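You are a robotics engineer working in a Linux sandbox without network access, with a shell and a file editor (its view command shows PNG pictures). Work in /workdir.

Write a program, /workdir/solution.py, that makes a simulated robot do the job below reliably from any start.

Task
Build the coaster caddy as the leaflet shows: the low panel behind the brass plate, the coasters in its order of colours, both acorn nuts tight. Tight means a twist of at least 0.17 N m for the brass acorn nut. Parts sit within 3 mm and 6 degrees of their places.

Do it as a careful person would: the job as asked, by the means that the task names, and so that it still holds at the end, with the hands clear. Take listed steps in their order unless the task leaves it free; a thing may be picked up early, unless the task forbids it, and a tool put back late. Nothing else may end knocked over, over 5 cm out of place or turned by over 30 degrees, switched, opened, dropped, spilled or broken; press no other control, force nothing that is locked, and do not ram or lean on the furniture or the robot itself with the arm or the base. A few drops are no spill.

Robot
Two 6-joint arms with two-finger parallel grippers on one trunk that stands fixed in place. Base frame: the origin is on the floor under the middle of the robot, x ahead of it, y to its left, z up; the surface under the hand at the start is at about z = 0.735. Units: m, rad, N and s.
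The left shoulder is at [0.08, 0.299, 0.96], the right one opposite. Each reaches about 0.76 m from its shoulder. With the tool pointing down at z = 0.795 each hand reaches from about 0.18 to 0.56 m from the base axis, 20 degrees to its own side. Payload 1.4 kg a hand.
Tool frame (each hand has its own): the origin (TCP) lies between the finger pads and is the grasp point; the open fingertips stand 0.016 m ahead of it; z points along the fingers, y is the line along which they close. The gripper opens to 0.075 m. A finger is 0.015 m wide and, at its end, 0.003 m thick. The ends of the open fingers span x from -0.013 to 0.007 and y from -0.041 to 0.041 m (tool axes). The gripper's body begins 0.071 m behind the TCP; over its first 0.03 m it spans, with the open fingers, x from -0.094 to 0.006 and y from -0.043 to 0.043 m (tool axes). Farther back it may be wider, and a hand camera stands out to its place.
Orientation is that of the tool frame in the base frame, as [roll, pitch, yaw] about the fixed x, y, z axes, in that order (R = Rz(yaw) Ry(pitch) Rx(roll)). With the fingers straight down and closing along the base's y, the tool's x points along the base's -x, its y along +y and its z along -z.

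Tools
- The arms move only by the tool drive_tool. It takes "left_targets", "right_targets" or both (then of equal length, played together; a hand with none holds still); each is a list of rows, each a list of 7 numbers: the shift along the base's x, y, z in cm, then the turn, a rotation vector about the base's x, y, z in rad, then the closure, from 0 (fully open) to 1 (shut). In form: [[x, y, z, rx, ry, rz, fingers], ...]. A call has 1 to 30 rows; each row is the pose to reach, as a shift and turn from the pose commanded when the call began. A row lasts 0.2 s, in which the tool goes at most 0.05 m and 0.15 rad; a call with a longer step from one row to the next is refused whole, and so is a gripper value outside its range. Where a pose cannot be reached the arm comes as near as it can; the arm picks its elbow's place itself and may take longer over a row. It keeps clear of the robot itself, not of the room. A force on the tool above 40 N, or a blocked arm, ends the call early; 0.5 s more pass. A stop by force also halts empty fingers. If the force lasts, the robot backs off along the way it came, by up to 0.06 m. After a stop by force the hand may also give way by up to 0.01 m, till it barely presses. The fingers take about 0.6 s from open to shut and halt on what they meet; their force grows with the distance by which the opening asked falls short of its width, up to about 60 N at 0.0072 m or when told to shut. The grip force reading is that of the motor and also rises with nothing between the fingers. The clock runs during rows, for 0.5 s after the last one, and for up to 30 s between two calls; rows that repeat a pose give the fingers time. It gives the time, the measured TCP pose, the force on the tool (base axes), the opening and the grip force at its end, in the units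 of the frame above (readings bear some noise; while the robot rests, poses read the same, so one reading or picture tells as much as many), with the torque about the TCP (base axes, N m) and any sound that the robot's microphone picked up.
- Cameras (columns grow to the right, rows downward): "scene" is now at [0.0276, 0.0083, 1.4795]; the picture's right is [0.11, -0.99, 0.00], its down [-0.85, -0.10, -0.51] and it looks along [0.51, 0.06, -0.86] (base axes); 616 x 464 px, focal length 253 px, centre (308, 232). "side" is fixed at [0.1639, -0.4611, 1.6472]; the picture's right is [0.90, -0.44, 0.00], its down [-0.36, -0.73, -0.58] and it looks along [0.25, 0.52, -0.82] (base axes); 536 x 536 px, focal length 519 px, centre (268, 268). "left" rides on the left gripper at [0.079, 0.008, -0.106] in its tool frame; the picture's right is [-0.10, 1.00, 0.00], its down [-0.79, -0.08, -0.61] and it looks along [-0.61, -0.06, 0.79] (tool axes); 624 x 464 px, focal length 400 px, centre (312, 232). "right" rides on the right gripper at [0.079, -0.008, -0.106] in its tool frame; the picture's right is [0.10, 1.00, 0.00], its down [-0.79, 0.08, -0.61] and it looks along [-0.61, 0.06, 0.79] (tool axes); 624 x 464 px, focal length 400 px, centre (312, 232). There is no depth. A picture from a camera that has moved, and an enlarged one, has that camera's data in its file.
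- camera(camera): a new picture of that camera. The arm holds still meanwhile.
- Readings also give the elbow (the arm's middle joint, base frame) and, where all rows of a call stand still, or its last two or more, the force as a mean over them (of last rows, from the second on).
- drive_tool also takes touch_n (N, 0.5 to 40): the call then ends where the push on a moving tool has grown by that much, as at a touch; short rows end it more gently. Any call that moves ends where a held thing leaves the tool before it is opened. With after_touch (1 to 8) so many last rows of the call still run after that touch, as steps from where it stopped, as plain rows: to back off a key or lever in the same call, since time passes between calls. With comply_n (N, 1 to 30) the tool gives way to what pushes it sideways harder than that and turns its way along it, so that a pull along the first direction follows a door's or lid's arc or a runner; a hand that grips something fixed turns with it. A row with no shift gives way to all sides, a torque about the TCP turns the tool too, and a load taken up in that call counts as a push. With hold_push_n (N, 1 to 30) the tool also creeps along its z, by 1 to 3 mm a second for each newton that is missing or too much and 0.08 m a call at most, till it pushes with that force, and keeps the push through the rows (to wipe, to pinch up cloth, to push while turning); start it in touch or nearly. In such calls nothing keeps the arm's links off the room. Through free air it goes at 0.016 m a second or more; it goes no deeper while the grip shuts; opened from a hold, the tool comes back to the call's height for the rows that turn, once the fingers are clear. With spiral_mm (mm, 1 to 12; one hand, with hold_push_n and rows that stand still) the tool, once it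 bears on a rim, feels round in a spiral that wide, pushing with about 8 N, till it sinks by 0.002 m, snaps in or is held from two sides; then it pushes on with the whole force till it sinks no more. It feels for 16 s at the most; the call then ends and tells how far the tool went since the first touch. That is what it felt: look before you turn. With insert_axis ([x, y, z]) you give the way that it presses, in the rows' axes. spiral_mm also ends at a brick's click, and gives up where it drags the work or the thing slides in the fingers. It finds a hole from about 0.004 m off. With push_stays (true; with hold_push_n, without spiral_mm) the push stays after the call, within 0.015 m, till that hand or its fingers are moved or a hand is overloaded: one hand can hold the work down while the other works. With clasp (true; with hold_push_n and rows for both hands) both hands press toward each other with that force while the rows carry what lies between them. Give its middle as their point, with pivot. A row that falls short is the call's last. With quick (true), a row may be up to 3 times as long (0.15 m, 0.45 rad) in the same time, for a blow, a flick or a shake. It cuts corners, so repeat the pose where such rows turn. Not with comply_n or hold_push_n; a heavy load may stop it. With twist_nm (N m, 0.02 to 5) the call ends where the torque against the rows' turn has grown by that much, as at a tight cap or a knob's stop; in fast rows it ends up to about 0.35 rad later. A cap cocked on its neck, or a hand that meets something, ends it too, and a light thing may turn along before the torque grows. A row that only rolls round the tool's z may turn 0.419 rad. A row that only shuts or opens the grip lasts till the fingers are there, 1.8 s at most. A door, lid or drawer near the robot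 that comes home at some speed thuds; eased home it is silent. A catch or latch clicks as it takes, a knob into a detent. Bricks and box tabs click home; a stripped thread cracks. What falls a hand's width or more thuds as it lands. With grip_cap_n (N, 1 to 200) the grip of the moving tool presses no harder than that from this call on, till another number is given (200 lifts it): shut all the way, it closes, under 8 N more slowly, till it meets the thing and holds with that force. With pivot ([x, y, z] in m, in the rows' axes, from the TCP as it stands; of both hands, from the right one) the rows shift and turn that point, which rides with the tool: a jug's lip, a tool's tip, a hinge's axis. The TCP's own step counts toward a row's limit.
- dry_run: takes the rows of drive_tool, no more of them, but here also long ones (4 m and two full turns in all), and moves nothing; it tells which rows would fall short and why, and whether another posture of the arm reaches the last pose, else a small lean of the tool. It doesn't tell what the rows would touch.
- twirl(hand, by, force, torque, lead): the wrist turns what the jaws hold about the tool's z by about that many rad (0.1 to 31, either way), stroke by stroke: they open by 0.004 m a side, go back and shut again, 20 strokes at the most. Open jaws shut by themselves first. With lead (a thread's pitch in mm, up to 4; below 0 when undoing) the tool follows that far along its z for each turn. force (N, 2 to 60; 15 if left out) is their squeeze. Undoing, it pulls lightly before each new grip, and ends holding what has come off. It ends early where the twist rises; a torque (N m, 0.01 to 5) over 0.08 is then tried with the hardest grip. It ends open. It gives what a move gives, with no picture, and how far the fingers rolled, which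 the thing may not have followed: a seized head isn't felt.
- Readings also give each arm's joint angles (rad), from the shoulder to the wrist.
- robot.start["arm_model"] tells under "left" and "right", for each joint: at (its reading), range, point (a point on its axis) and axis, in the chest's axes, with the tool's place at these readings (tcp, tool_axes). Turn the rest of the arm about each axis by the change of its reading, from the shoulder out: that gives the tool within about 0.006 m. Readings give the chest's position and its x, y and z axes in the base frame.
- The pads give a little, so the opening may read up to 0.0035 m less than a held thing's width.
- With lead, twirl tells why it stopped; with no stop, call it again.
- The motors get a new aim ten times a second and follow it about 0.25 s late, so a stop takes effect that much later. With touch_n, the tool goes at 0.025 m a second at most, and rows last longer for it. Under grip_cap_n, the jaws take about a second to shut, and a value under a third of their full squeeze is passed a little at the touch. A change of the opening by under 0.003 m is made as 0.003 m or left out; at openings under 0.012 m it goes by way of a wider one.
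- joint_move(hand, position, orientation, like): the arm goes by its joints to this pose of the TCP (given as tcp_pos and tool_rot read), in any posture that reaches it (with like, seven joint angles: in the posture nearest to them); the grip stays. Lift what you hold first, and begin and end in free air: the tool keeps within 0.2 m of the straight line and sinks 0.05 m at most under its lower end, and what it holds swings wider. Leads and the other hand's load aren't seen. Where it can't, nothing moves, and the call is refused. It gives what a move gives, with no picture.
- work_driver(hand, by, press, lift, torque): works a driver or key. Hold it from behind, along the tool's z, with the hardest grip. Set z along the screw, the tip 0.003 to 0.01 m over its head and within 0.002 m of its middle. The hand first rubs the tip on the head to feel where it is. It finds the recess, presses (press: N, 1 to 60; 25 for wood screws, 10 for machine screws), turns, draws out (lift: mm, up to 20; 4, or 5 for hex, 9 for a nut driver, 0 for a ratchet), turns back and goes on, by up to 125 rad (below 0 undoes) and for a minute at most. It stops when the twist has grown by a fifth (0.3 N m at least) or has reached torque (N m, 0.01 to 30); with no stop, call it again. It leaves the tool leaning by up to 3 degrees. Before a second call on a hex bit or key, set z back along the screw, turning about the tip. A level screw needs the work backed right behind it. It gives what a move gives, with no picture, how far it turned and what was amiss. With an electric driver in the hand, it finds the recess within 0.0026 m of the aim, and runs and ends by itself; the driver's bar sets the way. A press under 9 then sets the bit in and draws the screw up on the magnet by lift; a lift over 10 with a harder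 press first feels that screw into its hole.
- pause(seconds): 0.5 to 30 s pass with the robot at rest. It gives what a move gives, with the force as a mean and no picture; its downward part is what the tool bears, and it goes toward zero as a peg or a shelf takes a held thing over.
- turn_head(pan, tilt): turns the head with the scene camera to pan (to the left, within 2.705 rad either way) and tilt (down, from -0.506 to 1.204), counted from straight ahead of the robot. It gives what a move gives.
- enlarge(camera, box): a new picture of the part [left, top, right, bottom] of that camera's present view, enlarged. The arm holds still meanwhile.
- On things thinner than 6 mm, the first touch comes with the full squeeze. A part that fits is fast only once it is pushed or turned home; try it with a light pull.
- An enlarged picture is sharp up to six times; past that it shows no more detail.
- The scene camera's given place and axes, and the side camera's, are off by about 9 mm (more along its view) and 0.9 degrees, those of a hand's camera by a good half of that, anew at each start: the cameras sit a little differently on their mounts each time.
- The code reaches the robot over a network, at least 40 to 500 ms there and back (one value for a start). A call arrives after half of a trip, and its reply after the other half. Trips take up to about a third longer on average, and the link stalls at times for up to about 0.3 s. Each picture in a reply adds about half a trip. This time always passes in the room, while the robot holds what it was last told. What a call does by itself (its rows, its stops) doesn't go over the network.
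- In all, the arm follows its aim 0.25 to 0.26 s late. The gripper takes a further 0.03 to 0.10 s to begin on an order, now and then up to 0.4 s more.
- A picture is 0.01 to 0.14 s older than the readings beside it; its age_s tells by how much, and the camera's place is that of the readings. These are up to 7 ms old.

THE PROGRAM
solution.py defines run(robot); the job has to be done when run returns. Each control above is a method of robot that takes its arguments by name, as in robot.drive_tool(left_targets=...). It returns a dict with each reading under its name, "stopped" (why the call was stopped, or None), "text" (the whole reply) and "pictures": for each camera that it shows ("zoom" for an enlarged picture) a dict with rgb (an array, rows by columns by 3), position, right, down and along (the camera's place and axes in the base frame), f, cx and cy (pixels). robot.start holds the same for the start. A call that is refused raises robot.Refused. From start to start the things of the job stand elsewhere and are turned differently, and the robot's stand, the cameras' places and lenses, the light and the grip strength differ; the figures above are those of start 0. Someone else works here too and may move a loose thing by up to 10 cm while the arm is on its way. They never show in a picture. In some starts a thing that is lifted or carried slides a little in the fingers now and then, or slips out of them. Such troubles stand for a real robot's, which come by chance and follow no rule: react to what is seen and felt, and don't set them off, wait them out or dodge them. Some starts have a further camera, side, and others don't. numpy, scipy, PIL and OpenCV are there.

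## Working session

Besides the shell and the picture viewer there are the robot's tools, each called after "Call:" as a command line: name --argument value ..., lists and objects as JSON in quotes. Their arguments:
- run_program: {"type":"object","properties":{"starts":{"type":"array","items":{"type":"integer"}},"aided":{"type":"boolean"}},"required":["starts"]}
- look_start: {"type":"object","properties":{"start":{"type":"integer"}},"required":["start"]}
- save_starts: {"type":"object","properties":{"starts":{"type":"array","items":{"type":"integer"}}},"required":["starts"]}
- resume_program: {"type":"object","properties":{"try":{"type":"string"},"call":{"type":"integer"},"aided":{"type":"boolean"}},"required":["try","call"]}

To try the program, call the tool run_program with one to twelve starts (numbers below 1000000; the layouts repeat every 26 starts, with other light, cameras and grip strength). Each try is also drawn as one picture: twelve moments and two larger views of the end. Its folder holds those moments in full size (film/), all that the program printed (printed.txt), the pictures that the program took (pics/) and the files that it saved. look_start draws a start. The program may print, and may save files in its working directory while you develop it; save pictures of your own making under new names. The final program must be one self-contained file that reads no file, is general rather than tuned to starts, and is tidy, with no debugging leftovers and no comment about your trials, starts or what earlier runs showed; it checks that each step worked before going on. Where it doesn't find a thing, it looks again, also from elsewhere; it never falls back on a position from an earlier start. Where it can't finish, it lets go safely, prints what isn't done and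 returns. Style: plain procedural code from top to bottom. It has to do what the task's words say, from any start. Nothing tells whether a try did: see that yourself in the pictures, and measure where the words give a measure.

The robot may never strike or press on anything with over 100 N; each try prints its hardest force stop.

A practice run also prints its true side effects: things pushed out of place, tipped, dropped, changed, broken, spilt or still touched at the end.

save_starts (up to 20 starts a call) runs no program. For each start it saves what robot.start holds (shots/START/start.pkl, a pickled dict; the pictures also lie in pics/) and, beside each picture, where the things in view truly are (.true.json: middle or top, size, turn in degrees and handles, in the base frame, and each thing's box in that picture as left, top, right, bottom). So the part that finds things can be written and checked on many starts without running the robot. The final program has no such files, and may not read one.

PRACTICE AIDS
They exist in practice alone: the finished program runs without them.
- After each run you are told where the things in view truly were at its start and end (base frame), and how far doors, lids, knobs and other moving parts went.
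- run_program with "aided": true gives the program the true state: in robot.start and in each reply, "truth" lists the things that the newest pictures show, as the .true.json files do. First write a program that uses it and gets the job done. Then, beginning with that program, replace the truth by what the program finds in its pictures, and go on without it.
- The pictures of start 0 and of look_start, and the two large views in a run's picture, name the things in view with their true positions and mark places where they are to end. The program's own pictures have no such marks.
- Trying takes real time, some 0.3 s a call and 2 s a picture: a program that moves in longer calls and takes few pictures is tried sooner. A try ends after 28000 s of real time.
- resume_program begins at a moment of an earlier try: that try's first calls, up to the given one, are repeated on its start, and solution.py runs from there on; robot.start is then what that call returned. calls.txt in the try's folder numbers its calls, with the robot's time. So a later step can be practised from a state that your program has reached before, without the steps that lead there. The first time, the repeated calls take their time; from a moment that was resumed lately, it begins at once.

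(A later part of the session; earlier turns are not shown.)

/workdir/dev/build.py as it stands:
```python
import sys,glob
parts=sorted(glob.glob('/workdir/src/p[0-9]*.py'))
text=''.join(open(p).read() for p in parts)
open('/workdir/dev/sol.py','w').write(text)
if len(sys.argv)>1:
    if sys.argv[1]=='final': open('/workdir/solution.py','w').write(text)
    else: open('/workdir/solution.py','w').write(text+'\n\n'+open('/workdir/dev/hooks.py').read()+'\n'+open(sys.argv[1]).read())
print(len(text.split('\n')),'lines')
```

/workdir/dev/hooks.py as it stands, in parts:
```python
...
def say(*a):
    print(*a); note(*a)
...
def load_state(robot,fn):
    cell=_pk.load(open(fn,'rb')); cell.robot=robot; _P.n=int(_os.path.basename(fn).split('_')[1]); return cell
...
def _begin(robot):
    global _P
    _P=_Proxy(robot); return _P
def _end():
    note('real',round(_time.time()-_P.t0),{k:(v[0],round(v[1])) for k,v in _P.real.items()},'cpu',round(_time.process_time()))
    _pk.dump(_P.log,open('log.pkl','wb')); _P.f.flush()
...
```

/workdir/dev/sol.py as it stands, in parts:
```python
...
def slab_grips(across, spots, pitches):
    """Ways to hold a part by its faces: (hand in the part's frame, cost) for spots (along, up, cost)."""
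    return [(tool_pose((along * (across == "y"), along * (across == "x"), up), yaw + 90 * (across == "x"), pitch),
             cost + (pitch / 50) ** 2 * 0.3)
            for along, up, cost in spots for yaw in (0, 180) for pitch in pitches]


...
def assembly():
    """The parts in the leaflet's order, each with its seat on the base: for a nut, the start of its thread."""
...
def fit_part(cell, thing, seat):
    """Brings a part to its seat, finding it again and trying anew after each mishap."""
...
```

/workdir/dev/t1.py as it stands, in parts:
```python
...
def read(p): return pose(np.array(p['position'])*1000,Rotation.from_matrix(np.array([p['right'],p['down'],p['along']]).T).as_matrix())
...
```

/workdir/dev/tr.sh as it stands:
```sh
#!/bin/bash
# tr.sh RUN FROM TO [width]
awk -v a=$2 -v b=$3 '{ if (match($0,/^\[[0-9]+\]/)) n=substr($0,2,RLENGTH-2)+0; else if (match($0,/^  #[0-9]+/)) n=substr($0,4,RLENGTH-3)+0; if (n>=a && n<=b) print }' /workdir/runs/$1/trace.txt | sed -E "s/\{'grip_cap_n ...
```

View /tmp/m.png

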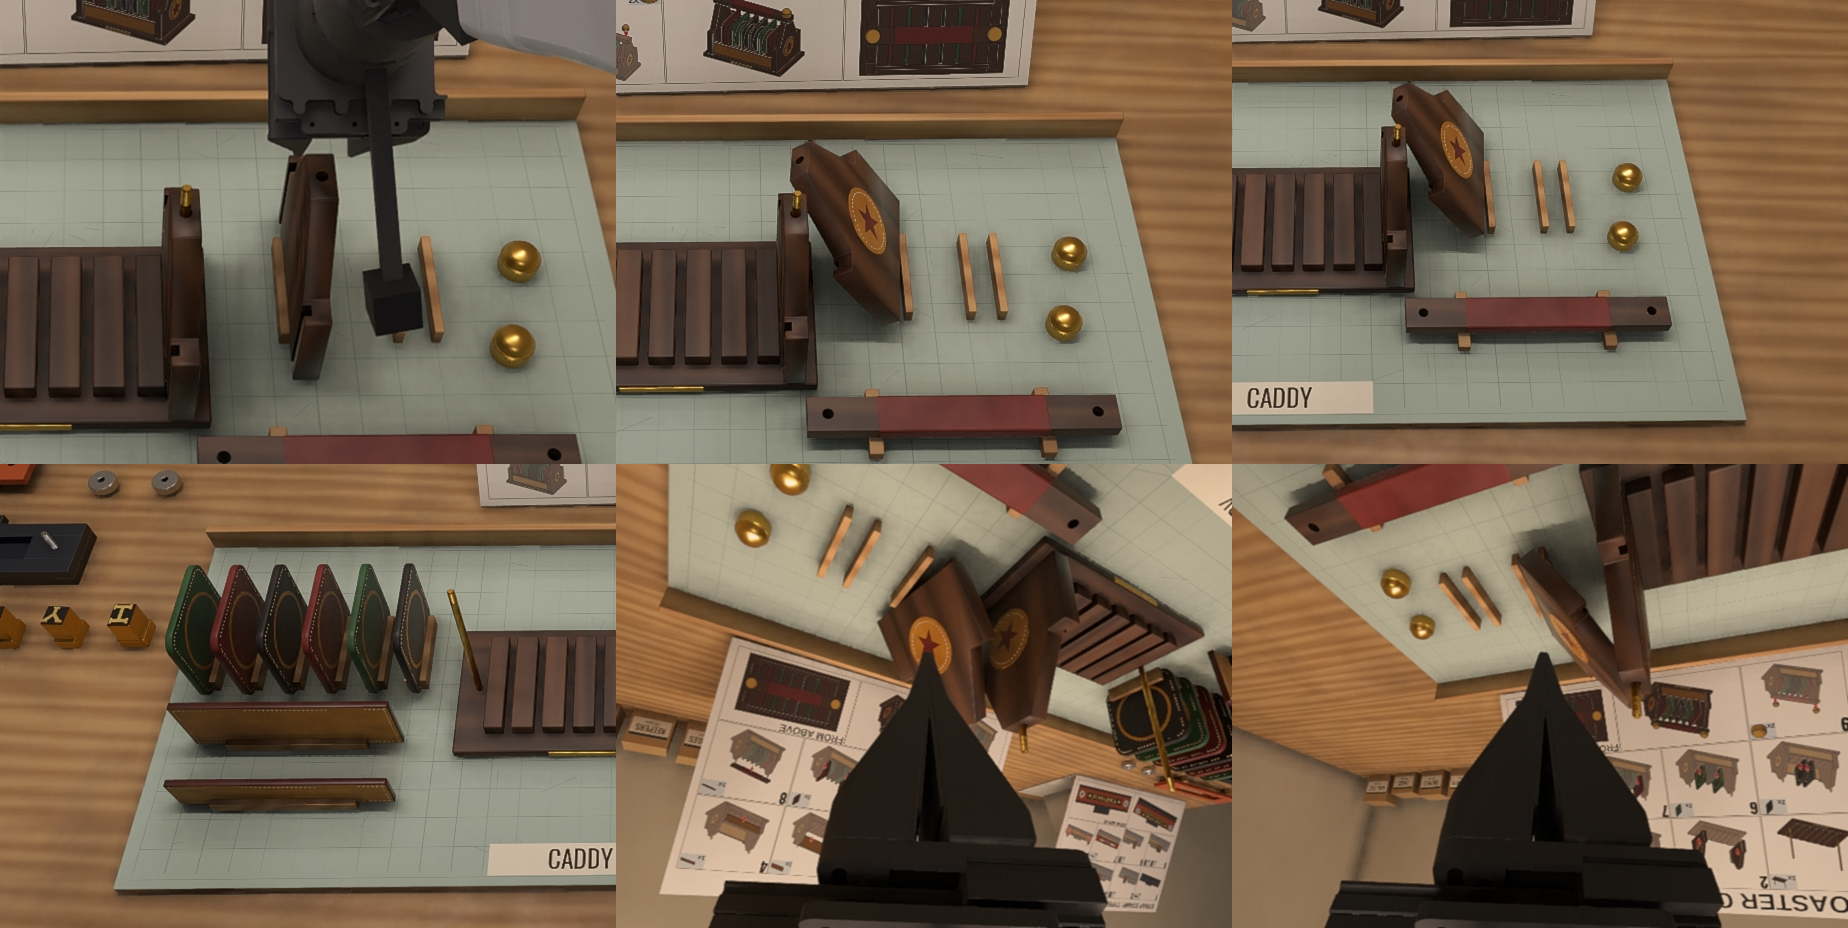

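```bash
cd /workdir/runs; for f in 0*/trace.txt; do python3 - $f <<'E'
import sys,re
L=open(sys.argv[1]).read().split('\n');cur=''
for i,l in enumerate(L):
    if '] PLAN' in l: cur=l.split('PLAN ')[1][:38]; taken=False
    if '] TAKE' in l: taken=True
    if 'held thing left' in l and l.startswith('  #'):
        m=re.search(r'#(\d+) t(\S+) (\w+).*stopped in row (\d+)',l)
        nxt=[x for x in L[i:i+40] if 'LOOK_FOR' in x and 'True' in x][:1]
        print(sys.argv[1][:12],cur,'| call',m[1],m[3],'row',m[4],'carry' if taken else 'lift','thud' if 'thud' in ' '.join(L[i:i+3]) else '',(nxt[0].split('True')[1][:50] if nxt else 'NOT FOUND'))
E
done 2>&1 | sed -E 's/  +/ /g'; ls -d 0* | wc -l
```

```text
015_start4/t left end r at [ 0. 0. 105.] yaw -0 | call 82 r10 row 7 lift [ 25.55 -169.86 -0. -0.02 0.03 0.38]
015_start4/t handle r at [ 0. 0. 14.] yaw -90 pitc | call 574 r10 row 8 lift [ -87. -210.03 10. 0.09 -0.06 -7.67]
015_start4/t left nut r at [-6. 2. 18.] yaw -20 pi | call 792 r24 row 20 carry NOT FOUND
016_start67/ right end r at [ 0. 0. 105.] yaw -0 | call 44 r10 row 6 lift [ 30.5 -240.6 0.01 0. 0.01 0.17]
016_start67/ left end l at [ 0. 0. 105.] yaw 180 | call 106 l11 row 7 lift [-109.28 46.62 -0.01 0.04 0.04 89.73]
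016_start76/ tall panel l at [ 0. 0. 58.] yaw -90 | call 136 l10 row 8 lift [-45.82 244.09 -0.01 -0.05 -3.64 0.07] None
017_start58/ right nut r at [-5. 2. 19.] yaw -20 p | call 456 r11 row 6 lift [ 30.47 -300.02 0. 0. 0. 0.16]
017_start58/ left nut r at [-5. -4. 18.] yaw 40 pit | call 598 r10 row 6 lift [ -15.37 -312.15 0. 0. 0. -0.04]
017_start86/ right end r at [ 0. 0. 105.] yaw -0 | call 43 r11 row 10 lift [ 29.02 -240.05 0. 0.01 -0.01 -0.52]
019_start89/ right nut r at [-5. 2. 19.] yaw -20 p | call 438 r10 row 5 lift [ 58.28 -325.48 -0. 0. -0.01 0.15]
019_start89/ right nut r at [-5. 0. 19.] yaw -0 pi | call 450 r13 row 8 carry thud [ 55.41 -205.52 -0. -0. -0. 0.13]
020_start89/ right nut r at [-5. 0. 19.] yaw -0 pi | call 518 r10 row 7 lift [-118.02 -33.26 11.68 12.7 -79.87 15.33]
022_start100 handle r at [ 0. 0. 14.] yaw 90 pitch | call 386 r11 row 11 lift thud [ -90.16 -210.11 10. 0.06 -0.06 0.33]
022_start105 left end r at [ 0. 0. 105.] yaw -0 | call 81 r10 row 8 lift NOT FOUND
70
```

```bash
cd /workdir; dev/tr.sh 022_start103 38 125 150 | grep -v "^ #" | head -120
```

```text
[38] look board:119/0.85 base:41/0.95 right end:100/0.88 rel base [-0.59 0.29 0. ]
[39] -> err [-0.7 0.08 -0.14 -0.13 -0.24 0.1 ]
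[40] -> err [-0.55 0.07 -0.48 0.06 -0.28 -0.09]
[42] -> err [3.96 0.22 2.35 -0.05 0.85 0.02]
[42] TAKE right end True
[47] look board:215/0.95 base:194/0.81 right end:170/0.13 rel [-1.13 0.61 184.69 0.03 0.07 0.18] base [0.08 0.02 -0.03] grip [0.73 0.06 0.32 -0.04 0.4
[47] SNAP right grip [20.96 -0.02 22.41 -0.09 -0.97 0.03]
[47] look board:208/0.98 base:176/0.86 right end:212/0.51 rel [0.22 -0.24 155.3 -0.16 -1.45 0.3 ] base [0.16 0.02 -0.07] grip [21.12 -0.12 22.12 0. -1
[48] -> rel [0.08 -0.12 154.51 -0.33 -0.3 0.02]
[51] look board:215/0.98 base:173/0.86 right end:215/0.58 rel [-0.12 -1.92 155.04 -0.68 -0.1 0.01] base [0.13 0.06 -0.04] grip [21.13 -0.17 22.11 0.12
[51] SNAP right grip [21.11 -0.31 22.14 0.52 -0.89 -0.63]
[51] look board:213/0.98 base:176/0.87 right end:218/0.79 rel [0.33 -3.69 154.95 -1.66 -0.28 0.04] base [0.15 0.04 -0.05] grip [21.03 -0.4 22.33 0.82 
[52] -> rel [-1.15 -0.06 149.11 0.13 0.37 -0.45]
[53] -> rel [-0.14 0.71 141.43 0.18 0.21 -0.17]
[53] MOUTH right end True
[54] -> rel [-0.81 0.61 137.4 0.18 0.21 -0.08]
[55] -> rel [4.5 1.28 133.16 0.19 -1.09 0.13]
[55] STEP right end False
[56] -> rel [5.63 1.47 150.68 0.22 -1.44 0.21]
[57] -> rel [0.18 -0.46 154.58 -0.16 -0.06 0.16]
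[60] look board:211/0.98 base:172/0.88 right end:211/0.64 rel [-5.5 -1.14 154.82 0.36 2.65 -0.02] base [0.17 0.07 -0.06] grip [21.46 -0.14 21.81 0.24 
[61] -> rel [-1.1 1.1 147.69 0.12 0.34 0.25]
[62] -> rel [2.23 1.06 146.37 0.07 -0.4 -0.05]
[62] MOUTH right end False
[63] -> rel [2.22 1.37 153.37 0.07 -0.4 -0.02]
[64] -> rel [1.34 0.89 152.97 0.02 -0.34 -0.05]
[67] look board:208/0.99 base:170/0.88 right end:206/0.56 rel [-3.21 0.25 153.34 0.02 1.7 0. ] base [0.23 0.06 -0.08] grip [21.86 -0.07 21.25 0.11 3.7
[68] -> rel [-2.33 0.63 148.53 0.1 0.6 -0.01]
[69] -> rel [5.51 1.74 146.32 0.24 -1.16 0.05]
[69] MOUTH right end False
[70] -> rel [7.16 2.17 151.64 0.33 -1.56 0.1 ]
[71] -> rel [-0.17 -0.38 154.99 -0.03 -0.14 0.1 ]
[74] look board:205/0.99 base:173/0.89 right end:204/0.56 rel [-7.79 -0.73 155.7 -0.09 3.19 -0. ] base [0.21 0.06 -0.05] grip [22.5 -0.04 20.17 0.13 7
[75] -> rel [-1.27 1.27 147.43 0.45 0.33 0.11]
[76] -> rel [4.01 0.79 146.59 0.09 -0.64 -0.13]
[76] MOUTH right end False
[77] -> rel [5.22 0.66 151.49 0.03 -0.86 -0.1 ]
[78] -> rel [0.33 -0.38 155.88 -0.04 0.05 -0.24]
[81] look board:196/0.97 base:172/0.87 right end:189/0.52 rel [-5.65 -1.07 156.38 -0.17 2.69 -0.17] base [0.23 0.05 -0.06] grip [22.91 -0.05 19.31 0.1
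[82] -> rel [-0.83 -0.11 147.83 -0.14 0.44 0.02]
[83] -> rel [7.11 -0.3 146.85 0.18 -1.36 0.03]
[83] MOUTH right end False
[84] -> rel [8.64 0.03 152.31 0.21 -1.61 0.09]
[85] -> rel [0.42 -1.47 152.84 -0.12 -0.41 0.13]
[88] look board:187/0.97 base:178/0.88 right end:177/0.53 rel [-6.11 -2.62 153.85 -0.26 2.54 0.05] base [0.29 0.06 -0.07] grip [22.8 -0.12 18.06 0.13 
[89] -> rel [-3.33 1.28 149.21 0.25 0.8 0.2 ]
[90] -> rel [5.55 2.12 146.92 0.29 -1.25 -0.24]
[90] MOUTH right end False
[91] -> rel [6.88 2.11 151.44 0.21 -1.7 -0.38]
[92] -> rel [0.95 1.05 154.36 -0.07 -0.1 -0.1 ]
[95] look board:182/0.98 base:167/0.86 right end:171/0.46 rel [-7.1 0.86 154.61 -0.09 3.41 -0.05] base [0.25 0.07 -0.07] grip [23.3 -0.08 16.88 0.06 1
[96] -> rel [0.1 0.85 148.05 0.27 0.27 -0.04]
[97] -> rel [5.33 2.33 147.17 0.34 -0.81 0.06]
[97] MOUTH right end False
[98] -> rel [6.75 3.07 152.08 0.35 -1.09 0.18]
[99] -> rel [-1.56 -1. 153.49 -0.09 0.25 0.01]
[102] look board:179/0.98 base:176/0.89 right end:172/0.51 rel [-4.75 -1.38 153.93 -0.15 1.7 -0.01] base [0.28 0.06 -0.07] grip [23.19 -0.06 16.32 0.0
[103] -> rel [-1.66 -0.51 149.23 0.2 0.21 -0.03]
[104] -> rel [5.97 0.48 147.7 0.37 -1.38 -0.23]
[104] MOUTH right end False
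[105] -> rel [6.98 0.17 152.16 0.22 -1.58 -0.09]
[106] -> rel [1.49 -1.7 154.1 -0.21 -0.34 -0.09]
[109] look board:176/0.98 base:170/0.89 right end:173/0.46 rel [-4.23 -2.74 154.35 -0.37 2.21 -0.12] base [0.28 0.1 -0.08] grip [23.28 -0.09 15.42 0.0
[110] -> rel [-1.1 1.19 148.81 0.2 0.55 0.18]
[111] -> rel [7.72 1.58 147.22 0.41 -1.56 0.02]
[111] MOUTH right end False
[112] -> rel [8.27 0.38 151.3 0.25 -1.71 0.06]
[113] -> rel [0.07 0.41 153.61 -0.08 -0.19 -0.17]
[116] look board:173/0.98 base:176/0.88 right end:165/0.48 rel [-6.58 -0.2 153.75 -0.17 2.79 -0.22] base [0.28 0.08 -0.05] grip [23.46 -0.05 14.48 0.0
[117] -> rel [-2.18 2.08 149.5 0.03 0.39 0.02]
[118] -> rel [5.22 1.53 147.73 0.52 -1.48 -0.09]
[118] MOUTH right end False
[119] -> rel [5.72 0.88 150.79 0.66 -1.88 -0.18]
[119] ENTER False
[121] -> rel [6.79 1.56 184.28 0.71 -1.93 -0.1 ]
[121] INSERT right end False [6.79 1.56 184.28 0.71 -1.93 -0.1 ]
```

```bash
cd /workdir/runs; for f in 01[5-9]*/trace.txt 022*/trace.txt; do python3 - $f <<'E'
import sys,re
import numpy as np
L=open(sys.argv[1]).read().split('\n');cur='';G=[];taps=0;res=''
def flush():
    global G,taps,res
    if G:
        g=np.array(G);s=np.hypot(g[:,0],g[:,2])
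        if s.max()>5 or np.abs(g[:,4]).max()>3: print(sys.argv[1][:12],cur[:48],'| first',g[min(1,len(g)-1)][[0,2,4]].round(),'last',g[-1][[0,2,4]].round(),'looks',len(g),res)
    G=[];res=''
for i,l in enumerate(L):
    if '] PLAN' in l: flush();cur=re.sub(r' +',' ',l.split('PLAN ')[1])
    m=re.search(r'look .*grip \[([^\]]*)\]',l)
    if m: G.append([float(x) for x in m[1].split()])
    if '] INSERT' in l: res+=' ok' if 'True' in l else ' FAIL'
flush()
E
done 2>&1 | sed -E 's/  +/ /g'
```

```text
015_start17/ left end l at [ 0. 0. 105.] yaw 180 pitch 45 goa | first [ 0. -2. 0.] last [-1. -2. -3.] looks 4 ok
015_start17/ first black coaster l at [-20. 0. 81.] yaw -0 pi | first [ 2. -1. 1.] last [ 4. -9. -6.] looks 15 FAIL ok
015_start17/ right nut r at [-4. -3. 19.] yaw 40 pitch 25 goa | first [-0. -0. 0.] last [-2. 0. 5.] looks 6 FAIL FAIL
015_start2/t right nut r at [-5. -2. 19.] yaw 20 pitch 25 goa | first [-1. -1. 1.] last [-5. 6. 10.] looks 10 FAIL FAIL
015_start24/ first burgundy coaster r at [-30. 0. 81.] yaw -0 | first [ 1. -2. 3.] last [ 1. -2. 3.] looks 2 ok
015_start24/ right nut r at [-5. 0. 19.] yaw -0 pitch 25 goal | first [-1. -1. 1.] last [-0. -4. 16.] looks 10 FAIL FAIL
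015_start4/t left end l at [ 0. 0. 105.] yaw 180 pitch 50 goa | first [-2. 0. -0.] last [-22. -17. -0.] looks 11 FAIL FAIL
015_start4/t second black coaster l at [-10. 0. 81.] yaw -0 p | first [4. 3. 2.] last [4. 3. 2.] looks 2 ok
015_start4/t first green coaster l at [-30. 0. 81.] yaw -0 pi | first [ 2. -0. 5.] last [ 2. -0. 5.] looks 15 FAIL ok
015_start4/t right nut r at [-4. -3. 19.] yaw 40 pitch 25 goa | first [ 0. -2. 1.] last [-0. 1. 6.] looks 8 FAIL ok
015_start4/t left nut r at [-6. 2. 18.] yaw -20 pitch 35 goal | first [0. 0. 0.] last [-3. 4. 9.] looks 5 FAIL FAIL
015_start5/t right nut r at [-5. -2. 19.] yaw 20 pitch 25 goa | first [-1. -0. 1.] last [-4. 2. 12.] looks 10 FAIL FAIL
015_start5/t right nut r at [-2. -4. 19.] yaw 60 pitch 25 goa | first [-0. -0. 1.] last [-1. -0. 4.] looks 7 FAIL FAIL
015_start5/t right nut r at [ 5. -2. 19.] yaw 160 pitch 25 go | first [0. 1. 2.] last [-1. 1. 7.] looks 6 FAIL FAIL
015_start5/t right nut r at [ 2. 4. 19.] yaw -120 pitch 25 go | first [0. 0. 2.] last [ 1. -1. 4.] looks 7 FAIL FAIL
016_start53/ right end r at [ 0. 0. 105.] yaw -0 pitch 45 goa | first [-2. -1. 0.] last [-2. -1. 3.] looks 4 ok
016_start53/ left end l at [ 0. 0. 105.] yaw 180 pitch 30 goa | first [-1. -1. -0.] last [-2. -2. 3.] looks 4 ok
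016_start55/ right end r at [ 0. 0. 105.] yaw -0 pitch 40 goa | first [ 0. -0. 0.] last [-5. -3. 15.] looks 8 FAIL FAIL
016_start58/ left end l at [ 0. 0. 105.] yaw 180 pitch 45 goa | first [-0. -0. -0.] last [-19. -7. 47.] looks 22 FAIL FAIL
016_start61/ left end l at [ 0. 0. 105.] yaw 180 pitch 30 goa | first [-0. -1. 0.] last [-5. -9. 1.] looks 6 ok
016_start62/ right end r at [ 0. 0. 105.] yaw -0 pitch 40 goa | first [-1. 1. 0.] last [ 1. 27. -2.] looks 6 FAIL FAIL
016_start76/ second green coaster l at [-30. 0. 81.] yaw -0 p | first [2. 2. 4.] last [2. 2. 4.] looks 2 ok
017_start53/ first burgundy coaster l at [-30. 0. 81.] yaw -0 | first [3. 1. 4.] last [3. 1. 4.] looks 2 ok
017_start58/ right end r at [ 0. 0. 105.] yaw -0 pitch 40 goa | first [0. 0. 0.] last [ 1. -1. 5.] looks 5 ok
017_start58/ handle r at [ 0. 0. 14.] yaw 90 pitch 45 goal [ | first [1. 0. 0.] last [-0. 1. 14.] looks 11 ok
017_start62/ right end r at [ 0. 0. 105.] yaw -0 pitch 40 goa | first [ 0. -0. 1.] last [ 1. -0. 4.] looks 4 ok
017_start62/ tall panel r at [ 0. 0. 58.] yaw 90 pitch 50 goa | first [12. 11. -7.] last [12. 11. -7.] looks 4 ok
017_start82/ right end r at [ 0. 0. 105.] yaw -0 pitch 40 goa | first [0. 0. 0.] last [1. 0. 4.] looks 5 ok
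017_start84/ right end r at [ 0. 0. 105.] yaw -0 pitch 40 goa | first [-3. 0. -0.] last [-3. -0. 5.] looks 6 ok
017_start84/ left end l at [ 0. 0. 105.] yaw 180 pitch 50 goa | first [0. 0. 0.] last [-0. 0. 3.] looks 5 ok
017_start85/ right end r at [ 0. 0. 105.] yaw -0 pitch 40 goa | first [-0. -1. 0.] last [-0. -1. 6.] looks 6 ok
017_start85/ first black coaster l at [-20. 0. 81.] yaw -0 pi | first [5. 4. 7.] last [5. 4. 7.] looks 3 ok
017_start86/ left end l at [ 0. 0. 105.] yaw 180 pitch 50 goa | first [ 1. -0. 1.] last [-6. -9. 44.] looks 28 FAIL FAIL
017_start87/ right end r at [ 0. 0. 105.] yaw -0 pitch 45 goa | first [-1. -0. 0.] last [-1. -1. 3.] looks 4 ok
018_start86/ left end l at [ 0. 0. 105.] yaw 180 pitch 50 goa | first [ 0. -0. 0.] last [ 2. -2. 1.] looks 52 
019_start86/ second burgundy coaster r at [-30. 0. 81.] yaw - | first [ 2. -1. 4.] last [ 2. -1. 4.] looks 2 ok
019_start86/ handle r at [ 0. 0. 14.] yaw 90 pitch 45 goal [ | first [ 3. 1. -2.] last [ 3. 1. -10.] looks 4 FAIL FAIL
019_start89/ left end l at [ 0. 0. 105.] yaw 180 pitch 50 goa | first [ 4. 4. -2.] last [ 7. 6. -2.] looks 3 ok
019_start89/ tall panel r at [ 0. 0. 58.] yaw 90 pitch 50 goa | first [ 12. 14. -10.] last [ 15. 11. -10.] looks 4 FAIL FAIL
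019_start89/ second burgundy coaster l at [-30. 0. 81.] yaw - | first [ 6. 7. 27.] last [ 6. 7. 26.] looks 3 ok
019_start95/ first burgundy coaster l at [-30. 0. 81.] yaw -0 | first [1. 2. 4.] last [1. 2. 4.] looks 2 ok
019_start97/ left end l at [ 0. 0. 105.] yaw 180 pitch 50 goa | first [0. 0. 0.] last [-0. 0. 3.] looks 6 ok
019_start98/ left end r at [ 0. 0. 105.] yaw -0 pitch 25 goal | first [3. 7. 1.] last [3. 7. 1.] looks 2 
022_start100 right end r at [ 0. 0. 105.] yaw -0 pitch 40 goa | first [16. 17. 0.] last [18. 14. 5.] looks 6 ok
022_start103 right end r at [ 0. 0. 105.] yaw -0 pitch 40 goa | first [21. 22. -1.] last [24. 12. 32.] looks 25 FAIL FAIL
022_start103 tall panel r at [ 0. 0. 58.] yaw 90 pitch 50 goa | first [ 2. 6. -1.] last [ 4. 3. -1.] looks 4 ok
022_start103 first burgundy coaster r at [-30. 0. 81.] yaw -0 | first [3. 3. 8.] last [3. 2. 8.] looks 3 ok
022_start106 handle r at [ 0. 0. 14.] yaw 90 pitch 45 goal [ | first [0. 1. 0.] last [0. 0. 4.] looks 3 ok
022_start108 right end r at [ 0. 0. 105.] yaw -0 pitch 40 goa | first [20. 25. -0.] last [20. 23. 2.] looks 5 ok
022_start109 left end l at [ 0. 0. 105.] yaw 180 pitch 50 goa | first [15. 11. -0.] last [16. 10. 3.] looks 8 ok
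022_start86/ tall panel l at [ 0. 0. 58.] yaw -90 pitch 20 go | first [ 7. 19. -2.] last [ 7. 19. -2.] looks 2 
022_start96/ handle r at [ 0. 0. 14.] yaw 90 pitch 45 goal [ | first [ 0. -0. 0.] last [-0. -1. 3.] looks 3 ok
```

```bash
cd /workdir/dev; ls ../runs/022_start105/*.pkl; cat > e8.py <<'E'
_h=handling
def handling(name):
    w=_h(name)
    if name.endswith('end'): w.grips=slab_grips("y", [(0, 84, 0)], range(0, 56, 5))
    return w
def run(robot):
    robot=_begin(robot)
    cell=load_state(robot,'/workdir/runs/022_start105/state_0072_right_end.pkl')
    try: fit_part(cell,cell.things['left end'],assembly()['left end'])
    except Exception: say(_tb.format_exc())
    _end()
E
python3 build.py e8.py
```

```text
../runs/022_start105/log.pkl
../runs/022_start105/start.pkl
../runs/022_start105/state_0038_ready.pkl
../runs/022_start105/state_0072_right_end.pkl
1891 lines
```

Call:
resume_program --try "022_start105" --call 72

```text
start 105: the program ran to its end; ended at 322 s after 72 calls; force stops 0; side effects: none; picture: runs/023_start105/film.png
truly, at the start (base frame, m): walnut caddy end middle [0.48, -0.113, 0.806], turned 90.0 degrees; walnut caddy end middle [0.48, -0.183, 0.806], turned 90.0 degrees; tall leather panel middle [0.405, 0.302, 0.776], turned -90.0 degrees; low leather panel middle [0.35, 0.302, 0.762], turned -90.0 degrees; small burgundy coaster middle [0.49, 0.281, 0.789], turned -90.0 degrees; small green coaster middle [0.49, 0.392, 0.789], turned -90.0 degrees; small black coaster middle [0.49, 0.207, 0.789], turned -90.0 degrees; small black coaster middle [0.49, 0.318, 0.789], turned -90.0 degrees; small green coaster middle [0.49, 0.244, 0.789], turned -90.0 degrees; small burgundy coaster middle [0.49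, 0.355, 0.789], turned -90.0 degrees; caddy handle middle [0.36, -0.153, 0.76], turned -90.0 degrees; brass acorn nut middle [0.439, -0.239, 0.754], turned 111.0 degrees; brass acorn nut middle [0.5, -0.253, 0.754], turned -90.0 degrees; brass letter h type middle [0.52, 0.478, 0.754], turned 0.0 degrees; brass letter y type middle [0.52, 0.538, 0.754], turned 87.0 degrees; brass star type middle [0.52, 0.597, 0.754], turned -86.0 degrees
truly, at the end (base frame, m): walnut caddy end middle [0.449, 0.15, 0.816], turned -90.0 degrees; walnut caddy end middle [0.449, -0.037, 0.816], turned 90.0 degrees; tall leather panel middle [0.405, 0.302, 0.776], turned -90.0 degrees; low leather panel middle [0.35, 0.302, 0.762], turned -90.0 degrees; small burgundy coaster middle [0.49, 0.281, 0.789], turned -90.0 degrees; small green coaster middle [0.49, 0.392, 0.789], turned -90.0 degrees; small black coaster middle [0.49, 0.207, 0.789], turned -90.0 degrees; small black coaster middle [0.49, 0.318, 0.789], turned -90.0 degrees; small green coaster middle [0.49, 0.244, 0.789], turned -90.0 degrees; small burgundy coaster middle [0.49, 0.355, 0.789], turned -90.0 degrees; caddy handle middle [0.36, -0.153, 0.76], turned -90.0 degrees; brass acorn nut middle [0.439, -0.239, 0.754], turned 111.0 degrees; brass acorn nut middle [0.5, -0.253, 0.754], turned -90.0 degrees; caddy base middle [0.45, 0.057, 0.822], turned -90.0 degrees; caddy project board middle [0.45, 0.057, 0.752], turned -90.0 degrees; caddy leaflet middle [0.772, -0.037, 0.868], turned -89.0 degrees
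```

```bash
cd /workdir; dev/tr.sh 023_start105 72 150 190 | grep -v -- '-> err' | sed -E 's/board:[^ ]+ base:[^ ]+ //; s/base \[[^]]*\]//'
```

```text
[72] PLAN left end r at [0. 0. 84.] yaw -0 pitch 30 goal [-108. -10. 0.] 90 cost 0.46 drop 0
 #73 t169.6 l23 F[1.0, -1.1, 1.3] Mz0.0 gap 75.0 0.1 
 #74 t172.5 r10 F[-0.8, -0.5, -0.1] Mz0.0 gap 26.0 0.0 
[76] look left end:109/0.90 rel 
 #77 t175.5 r3 F[-0.1, -0.5, 0.8] Mz0.02 gap 26.0 0.1 
 #78 t178.1 r9 F[-0.9, -0.9, -0.6] Mz0.0 gap 26.0 0.0 
 #79 t179.6 r3 F[-0.6, 0.7, 1.1] Mz-0.03 gap 15.8 57.6 
 #80 t181.8 r10 F[-0.6, -0.2, -1.2] Mz0.0 gap 0.0 45.0 stopped in row 8 (right hand): the held thing left the tool; the commanded pose is now the measured one ['stopped in row 8 (right hand)
 #81 t183.6 pause {'seconds': 1} F[1.1, 0.5, 0.4] Mz0.05 gap 0.0 44.1 
 #82 t185.5 r6 F[0.2, -0.4, -0.2] Mz-0.02 gap 0.0 45.0 
 #83 t191.1 r23 F[0.6, 0.0, 0.7] Mz-0.07 gap 0.0 44.3 
[84] look rel 
[84] SNAP left end [40.69 -170.01 -0. -0.07 0.04 -0.58]
[84] LOOK_FOR left end True [40.77 -170.06 -0. -0.12 0.01 -0.51] None
[84] PLAN left end r at [0. 0. 84.] yaw -0 pitch 40 goal [-108. -10. 0.] 90 cost 0.50 drop 0
 #85 t206.0 r25 F[-1.8, 0.7, -0.2] Mz0.02 gap 25.0 0.0 
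[87] look left end:89/0.89 rel 
 #88 t208.9 r3 F[0.9, -0.5, -0.1] Mz0.01 gap 25.0 0.0 
 #89 t211.5 r9 F[0.2, 0.5, -0.4] Mz0.01 gap 25.0 0.0 
 #90 t213.0 r3 F[-1.2, -1.6, 0.1] Mz0.01 gap 15.8 58.1 
 #91 t215.8 r10 F[0.0, -0.2, -1.6] Mz-0.02 gap 15.8 57.9 
[91] TAKE left end True
 #92 t222.2 r25 F[1.2, 0.7, -0.2] Mz-0.01 gap 15.8 58.5 
 #93 t224.0 r5 F[-1.9, -2.2, -0.5] Mz-0.02 gap 15.8 57.9 
[95] look left end:104/0.90 rel  grip [-1.35 0.01 0.48 -0.05 -0.08 -0.11]
 #96 t227.1 r2 F[-0.1, 0.1, -0.6] Mz-0.01 gap 15.8 57.6 
 #97 t228.9 r5 F[-0.7, -0.1, -0.1] Mz-0.04 gap 15.8 58.0 
 #98 t230.3 r3 F[-0.2, -0.1, 5.3] Mz-0.01 gap 15.8 58.0 
 #99 t231.6 r3 F[-1.3, -1.3, -0.5] Mz0.0 gap 22.6 0.0 
 #100 t234.0 r8 F[-0.1, 0.4, -1.4] Mz0.01 gap 22.6 0.1 
[100] PLAN left end l at [0. 0. 84.] yaw 180 pitch 30 goal [0. 93. 10.] 180 cost 0.51 drop 0
 #101 t240.8 r28 F[-0.3, 0.5, 0.0] Mz-0.01 gap 22.6 0.0 
 #102 t246.6 l24 F[0.7, 0.1, -0.4] Mz-0.01 gap 24.9 0.0 
[104] look left end:121/0.92 rel 
 #105 t249.6 l3 F[-0.7, 0.6, 0.0] Mz-0.01 gap 24.9 0.0 
 #106 t252.1 l9 F[-1.1, 0.8, 1.4] Mz-0.04 gap 24.9 0.2 
 #107 t253.7 l3 F[-0.1, 0.5, 1.2] Mz0.02 gap 15.8 58.2 
 #108 t256.4 l10 F[0.7, -0.3, -0.9] Mz0.01 gap 15.8 58.1 
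[108] TAKE left end True
 #109 t262.1 l23 F[-0.5, 0.7, -1.0] Mz-0.03 gap 15.8 58.4 
 #110 t268.9 r27 F[-0.7, -0.5, -0.1] Mz0.03 gap 75.0 0.0 
[113] look left end:179/0.71 rel [1. -0.2 185.14 -0.21 -0.16 -0.25]  grip [-0.46 -0.01 -0.21 0.21 0.09 -0.03]
 #114 t276.1 l5 F[3.5, -1.5, 0.5] Mz-0.01 gap 15.8 57.7 
[114] -> rel [0.38 0.17 153.31 0.03 -0.06 0.17]
[117] look left end:178/0.72 rel [0.24 0.34 152.86 -0.06 -0.07 0.04]  grip [-0.42 0. -0.11 0.16 0.07 -0.02]
 #118 t282.9 l3 F[1.3, -0.8, -0.4] Mz-0.01 gap 15.8 57.9 
[118] -> rel [1.06 -0.07 149.05 -0.09 -0.14 0.06]
 #119 t284.5 l4 F[-3.4, 1.5, -3.0] Mz-0.02 gap 15.8 57.7 
[119] -> rel [0.19 -0.01 142.04 -0.04 -0.06 0.08]
[119] MOUTH left end True
 #120 t285.9 l3 F[1.3, -0.3, 0.6] Mz-0.04 gap 15.8 57.7 
[120] -> rel [1.24 0.69 137.52 0.16 -0.13 -0.16]
 #121 t287.6 l5 F[0.1, 0.2, 7.9] Mz-0.02 gap 15.8 58.1 
[121] -> rel [0.81 -0.1 132.94 0.19 0.39 -0.06]
[121] STEP left end False
 #122 t288.8 l2 F[-1.3, 1.2, -2.1] Mz0.03 gap 15.8 58.0 
[122] -> rel [-0.23 0.09 150.65 0.15 0.51 -0.07]
 #123 t289.9 l2 F[-0.1, -0.2, -0.9] Mz0.0 gap 15.8 57.4 
[123] -> rel [-0.51 0.17 154.81 0.04 0.26 -0.06]
[126] look left end:178/0.71 rel [-0.78 -0.12 154.86 -0.03 0.2 -0.11]  grip [-0.44 0.01 -0.01 0.11 0.17 0.03]
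 #127 t296.7 l3 F[0.1, -0.1, -0.7] Mz0.02 gap 15.8 58.0 
[127] -> rel [1.57 -0.21 149.94 0.01 -0.29 0.12]
 #128 t298.3 l4 F[0.7, -0.6, 0.0] Mz0.0 gap 15.8 57.8 
[128] -> rel [0.11 -0.62 140.05 -0.01 0.09 0.3 ]
[128] MOUTH left end True
 #129 t299.6 l3 F[1.7, -0.2, -1.3] Mz-0.01 gap 15.8 58.0 
[129] -> rel [0.77 0.55 135.91 0.19 -0.08 -0.04]
 #130 t301.2 l4 F[-0.1, 0.7, -0.8] Mz0.01 gap 15.8 58.1 
[130] -> rel [1.02 1.16 129.55 0.06 0.14 -0.16]
 #131 t302.7 l4 F[1.4, 0.2, -0.4] Mz0.02 gap 15.8 58.1 
[131] -> rel [1.14 0.77 123.16 0. 0.15 -0.13]
[131] STEP left end True
[131] ENTER True
 #132 t304.3 l4 {'grip_cap_n': 10} F[1.2, 0.0, -0.5] Mz-0.01 gap 15.9 12.8 
[132] -> rel [1.11 0.23 111.29 0. 0.38 -0.05]
 #133 t306.5 l7 {'grip_cap_n': 10} F[-1.1, 0.1, -1.2] Mz-0.02 gap 15.9 12.7 
[133] -> rel [1.05 -0.13 79.83 0.01 0.08 0.08]
 #134 t308.6 l7 {'grip_cap_n': 10} F[-0.7, 0.6, 1.0] Mz-0.01 gap 15.9 13.2 
[134] -> rel [1.06 -0.02 45.27 0.13 0.09 0.2 ]
 #135 t310.6 l6 {'grip_cap_n': 10} F[1.4, -0.4, -0.7] Mz0.01 gap 15.9 13.1 
[135] -> rel [0.38 -0.25 17.31 -0.07 -0.14 0.03]
[138] look left end:148/0.63 rel [0.14 -0.54 17.14 -0.2 0.05 -0.2 ]  grip [-0.57 0.06 -0.2 -0.01 -0.13 0.09]
 #139 t316.8 l4 {'grip_cap_n': 10} F[0.0, -0.7, -0.9] Mz0.02 gap 15.9 13.1 
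[139] -> rel [0.44 -0.28 2.4 -0.07 -0.13 -0.1 ]
 #140 t318.1 l3 F[1.3, 0.3, 1.6] Mz0.01 gap 22.9 0.0 
 #141 t320.5 l8 F[-0.2, -0.1, -1.3] Mz0.0 gap 22.9 0.0 
[144] look left end:176/0.77 rel [0.18 -0.28 -0.03 -0.07 -0.08 0.16] 
[144] INSERT left end True [0.18 -0.28 -0.03 -0.07 -0.08 0.16]
[144] FITTED left end 0.22
[144] real 302 {'drive_tool': (47, 228), 'camera': (14, 23), 'enlarge': (10, 14), 'pause': (1, 2)} cpu 38
```

```bash
cd /workdir/dev; cat replay.py; cp -r ../src ../old/src022; export OMP_NUM_THREADS=1; time python3 replay.py 022_start105 2>&1 | tail -5; ls /tmp/looks/022_start105
```

```text
"""python3 replay.py RUN : replays a run's own program on its logged replies and dumps every look to /tmp/looks/RUN"""
import sys,os,pickle,glob,json,importlib.util,numpy as np,cv2,copy
run=sys.argv[1];D=f'/workdir/runs/{run}';out=f'/tmp/looks/{run}';os.makedirs(out,exist_ok=True);os.chdir(out)
L=pickle.load(open(D+'/log.pkl','rb'))
files=[f for f in sorted(glob.glob(D+'/pics/*.png'),key=lambda f:int(os.path.basename(f).split('_')[0])) if not os.path.basename(f).startswith('000')]
def pic(f):
    j=json.load(open(f[:-4]+'.json'));j['rgb']=cv2.imread(f)[...,::-1];return j
import re
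TXT={int(m.group(1)):m.group(2) for m in re.finditer(r'^  #(\d+) (.*)$',open(D+'/trace.txt').read(),re.M)}
class Refused(Exception):pass
class R:
    def __init__(s): s.start=pickle.load(open(D+'/start.pkl','rb')) if os.path.exists(D+'/start.pkl') else pickle.load(open(f'/workdir/shots/{run.split("start")[1]}/start.pkl','rb'));s.k=0;s.Refused=Refused
    def __getattr__(s,name):
        def call(**kw):
            n,nm,k,r=L[s.k];s.k+=1;assert nm==name,(n,nm,name)
            r=dict(r,text=TXT.get(n,''))
            if name in('camera','enlarge'):
                key='zoom' if name=='enlarge' else kw['camera']
                while not files[0].endswith(key+'.png'): files.pop(0)
                r['pictures']={key:pic(files.pop(0))}
            return r
        return call
spec=importlib.util.spec_from_file_location('old',D+'/solution.py');m=importlib.util.module_from_spec(spec);spec.loader.exec_module(m)
rf=m.refine
def refine(cell,views,loose=(),*a,**k):
    r=cell.robot;cell.robot=None
    pickle.dump((cell,views,loose,m._G.thing,m._G.seat),open(f'{out}/l{m._P.n:04d}.pkl','wb'));cell.robot=r
    return rf(cell,views,loose,*a,**k)
m.refine=refine
m.run(R())
Stopped: the left end is nowhere to be seen standing on the board.
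Not done: left end, tall panel, low panel, first black coaster, second black coaster, first green coaster, second green coaster, first burgundy coaster, second burgundy coaster, handle, right nut, left nut
l0035.pkl
l0036.pkl
l0037.pkl
l0038.pkl
l0041.pkl
l0050.pkl
l0054.pkl
l0066.pkl
l0072.pkl
l0076.pkl
l0085.pkl
l0086.pkl
l0087.pkl
l0089.pkl
l0091.pkl
l0093.pkl
l0097.pkl
l0099.pkl
log.pkl
o_0035.jpg
o_0036.jpg
o_0037.jpg
o_0038.jpg
o_0041.jpg
o_0050.jpg
o_0054.jpg
o_0066.jpg
o_0072.jpg
o_0076.jpg
o_0085.jpg
o_0086.jpg
o_0087.jpg
o_0089.jpg
o_0091.jpg
o_0093.jpg
o_0097.jpg
o_0099.jpg
start.pkl
state_0038_ready.pkl
state_0072_right_end.pkl
trace.txt
real	3m0.598s
user	2m43.761s
sys	0m24.715s
```

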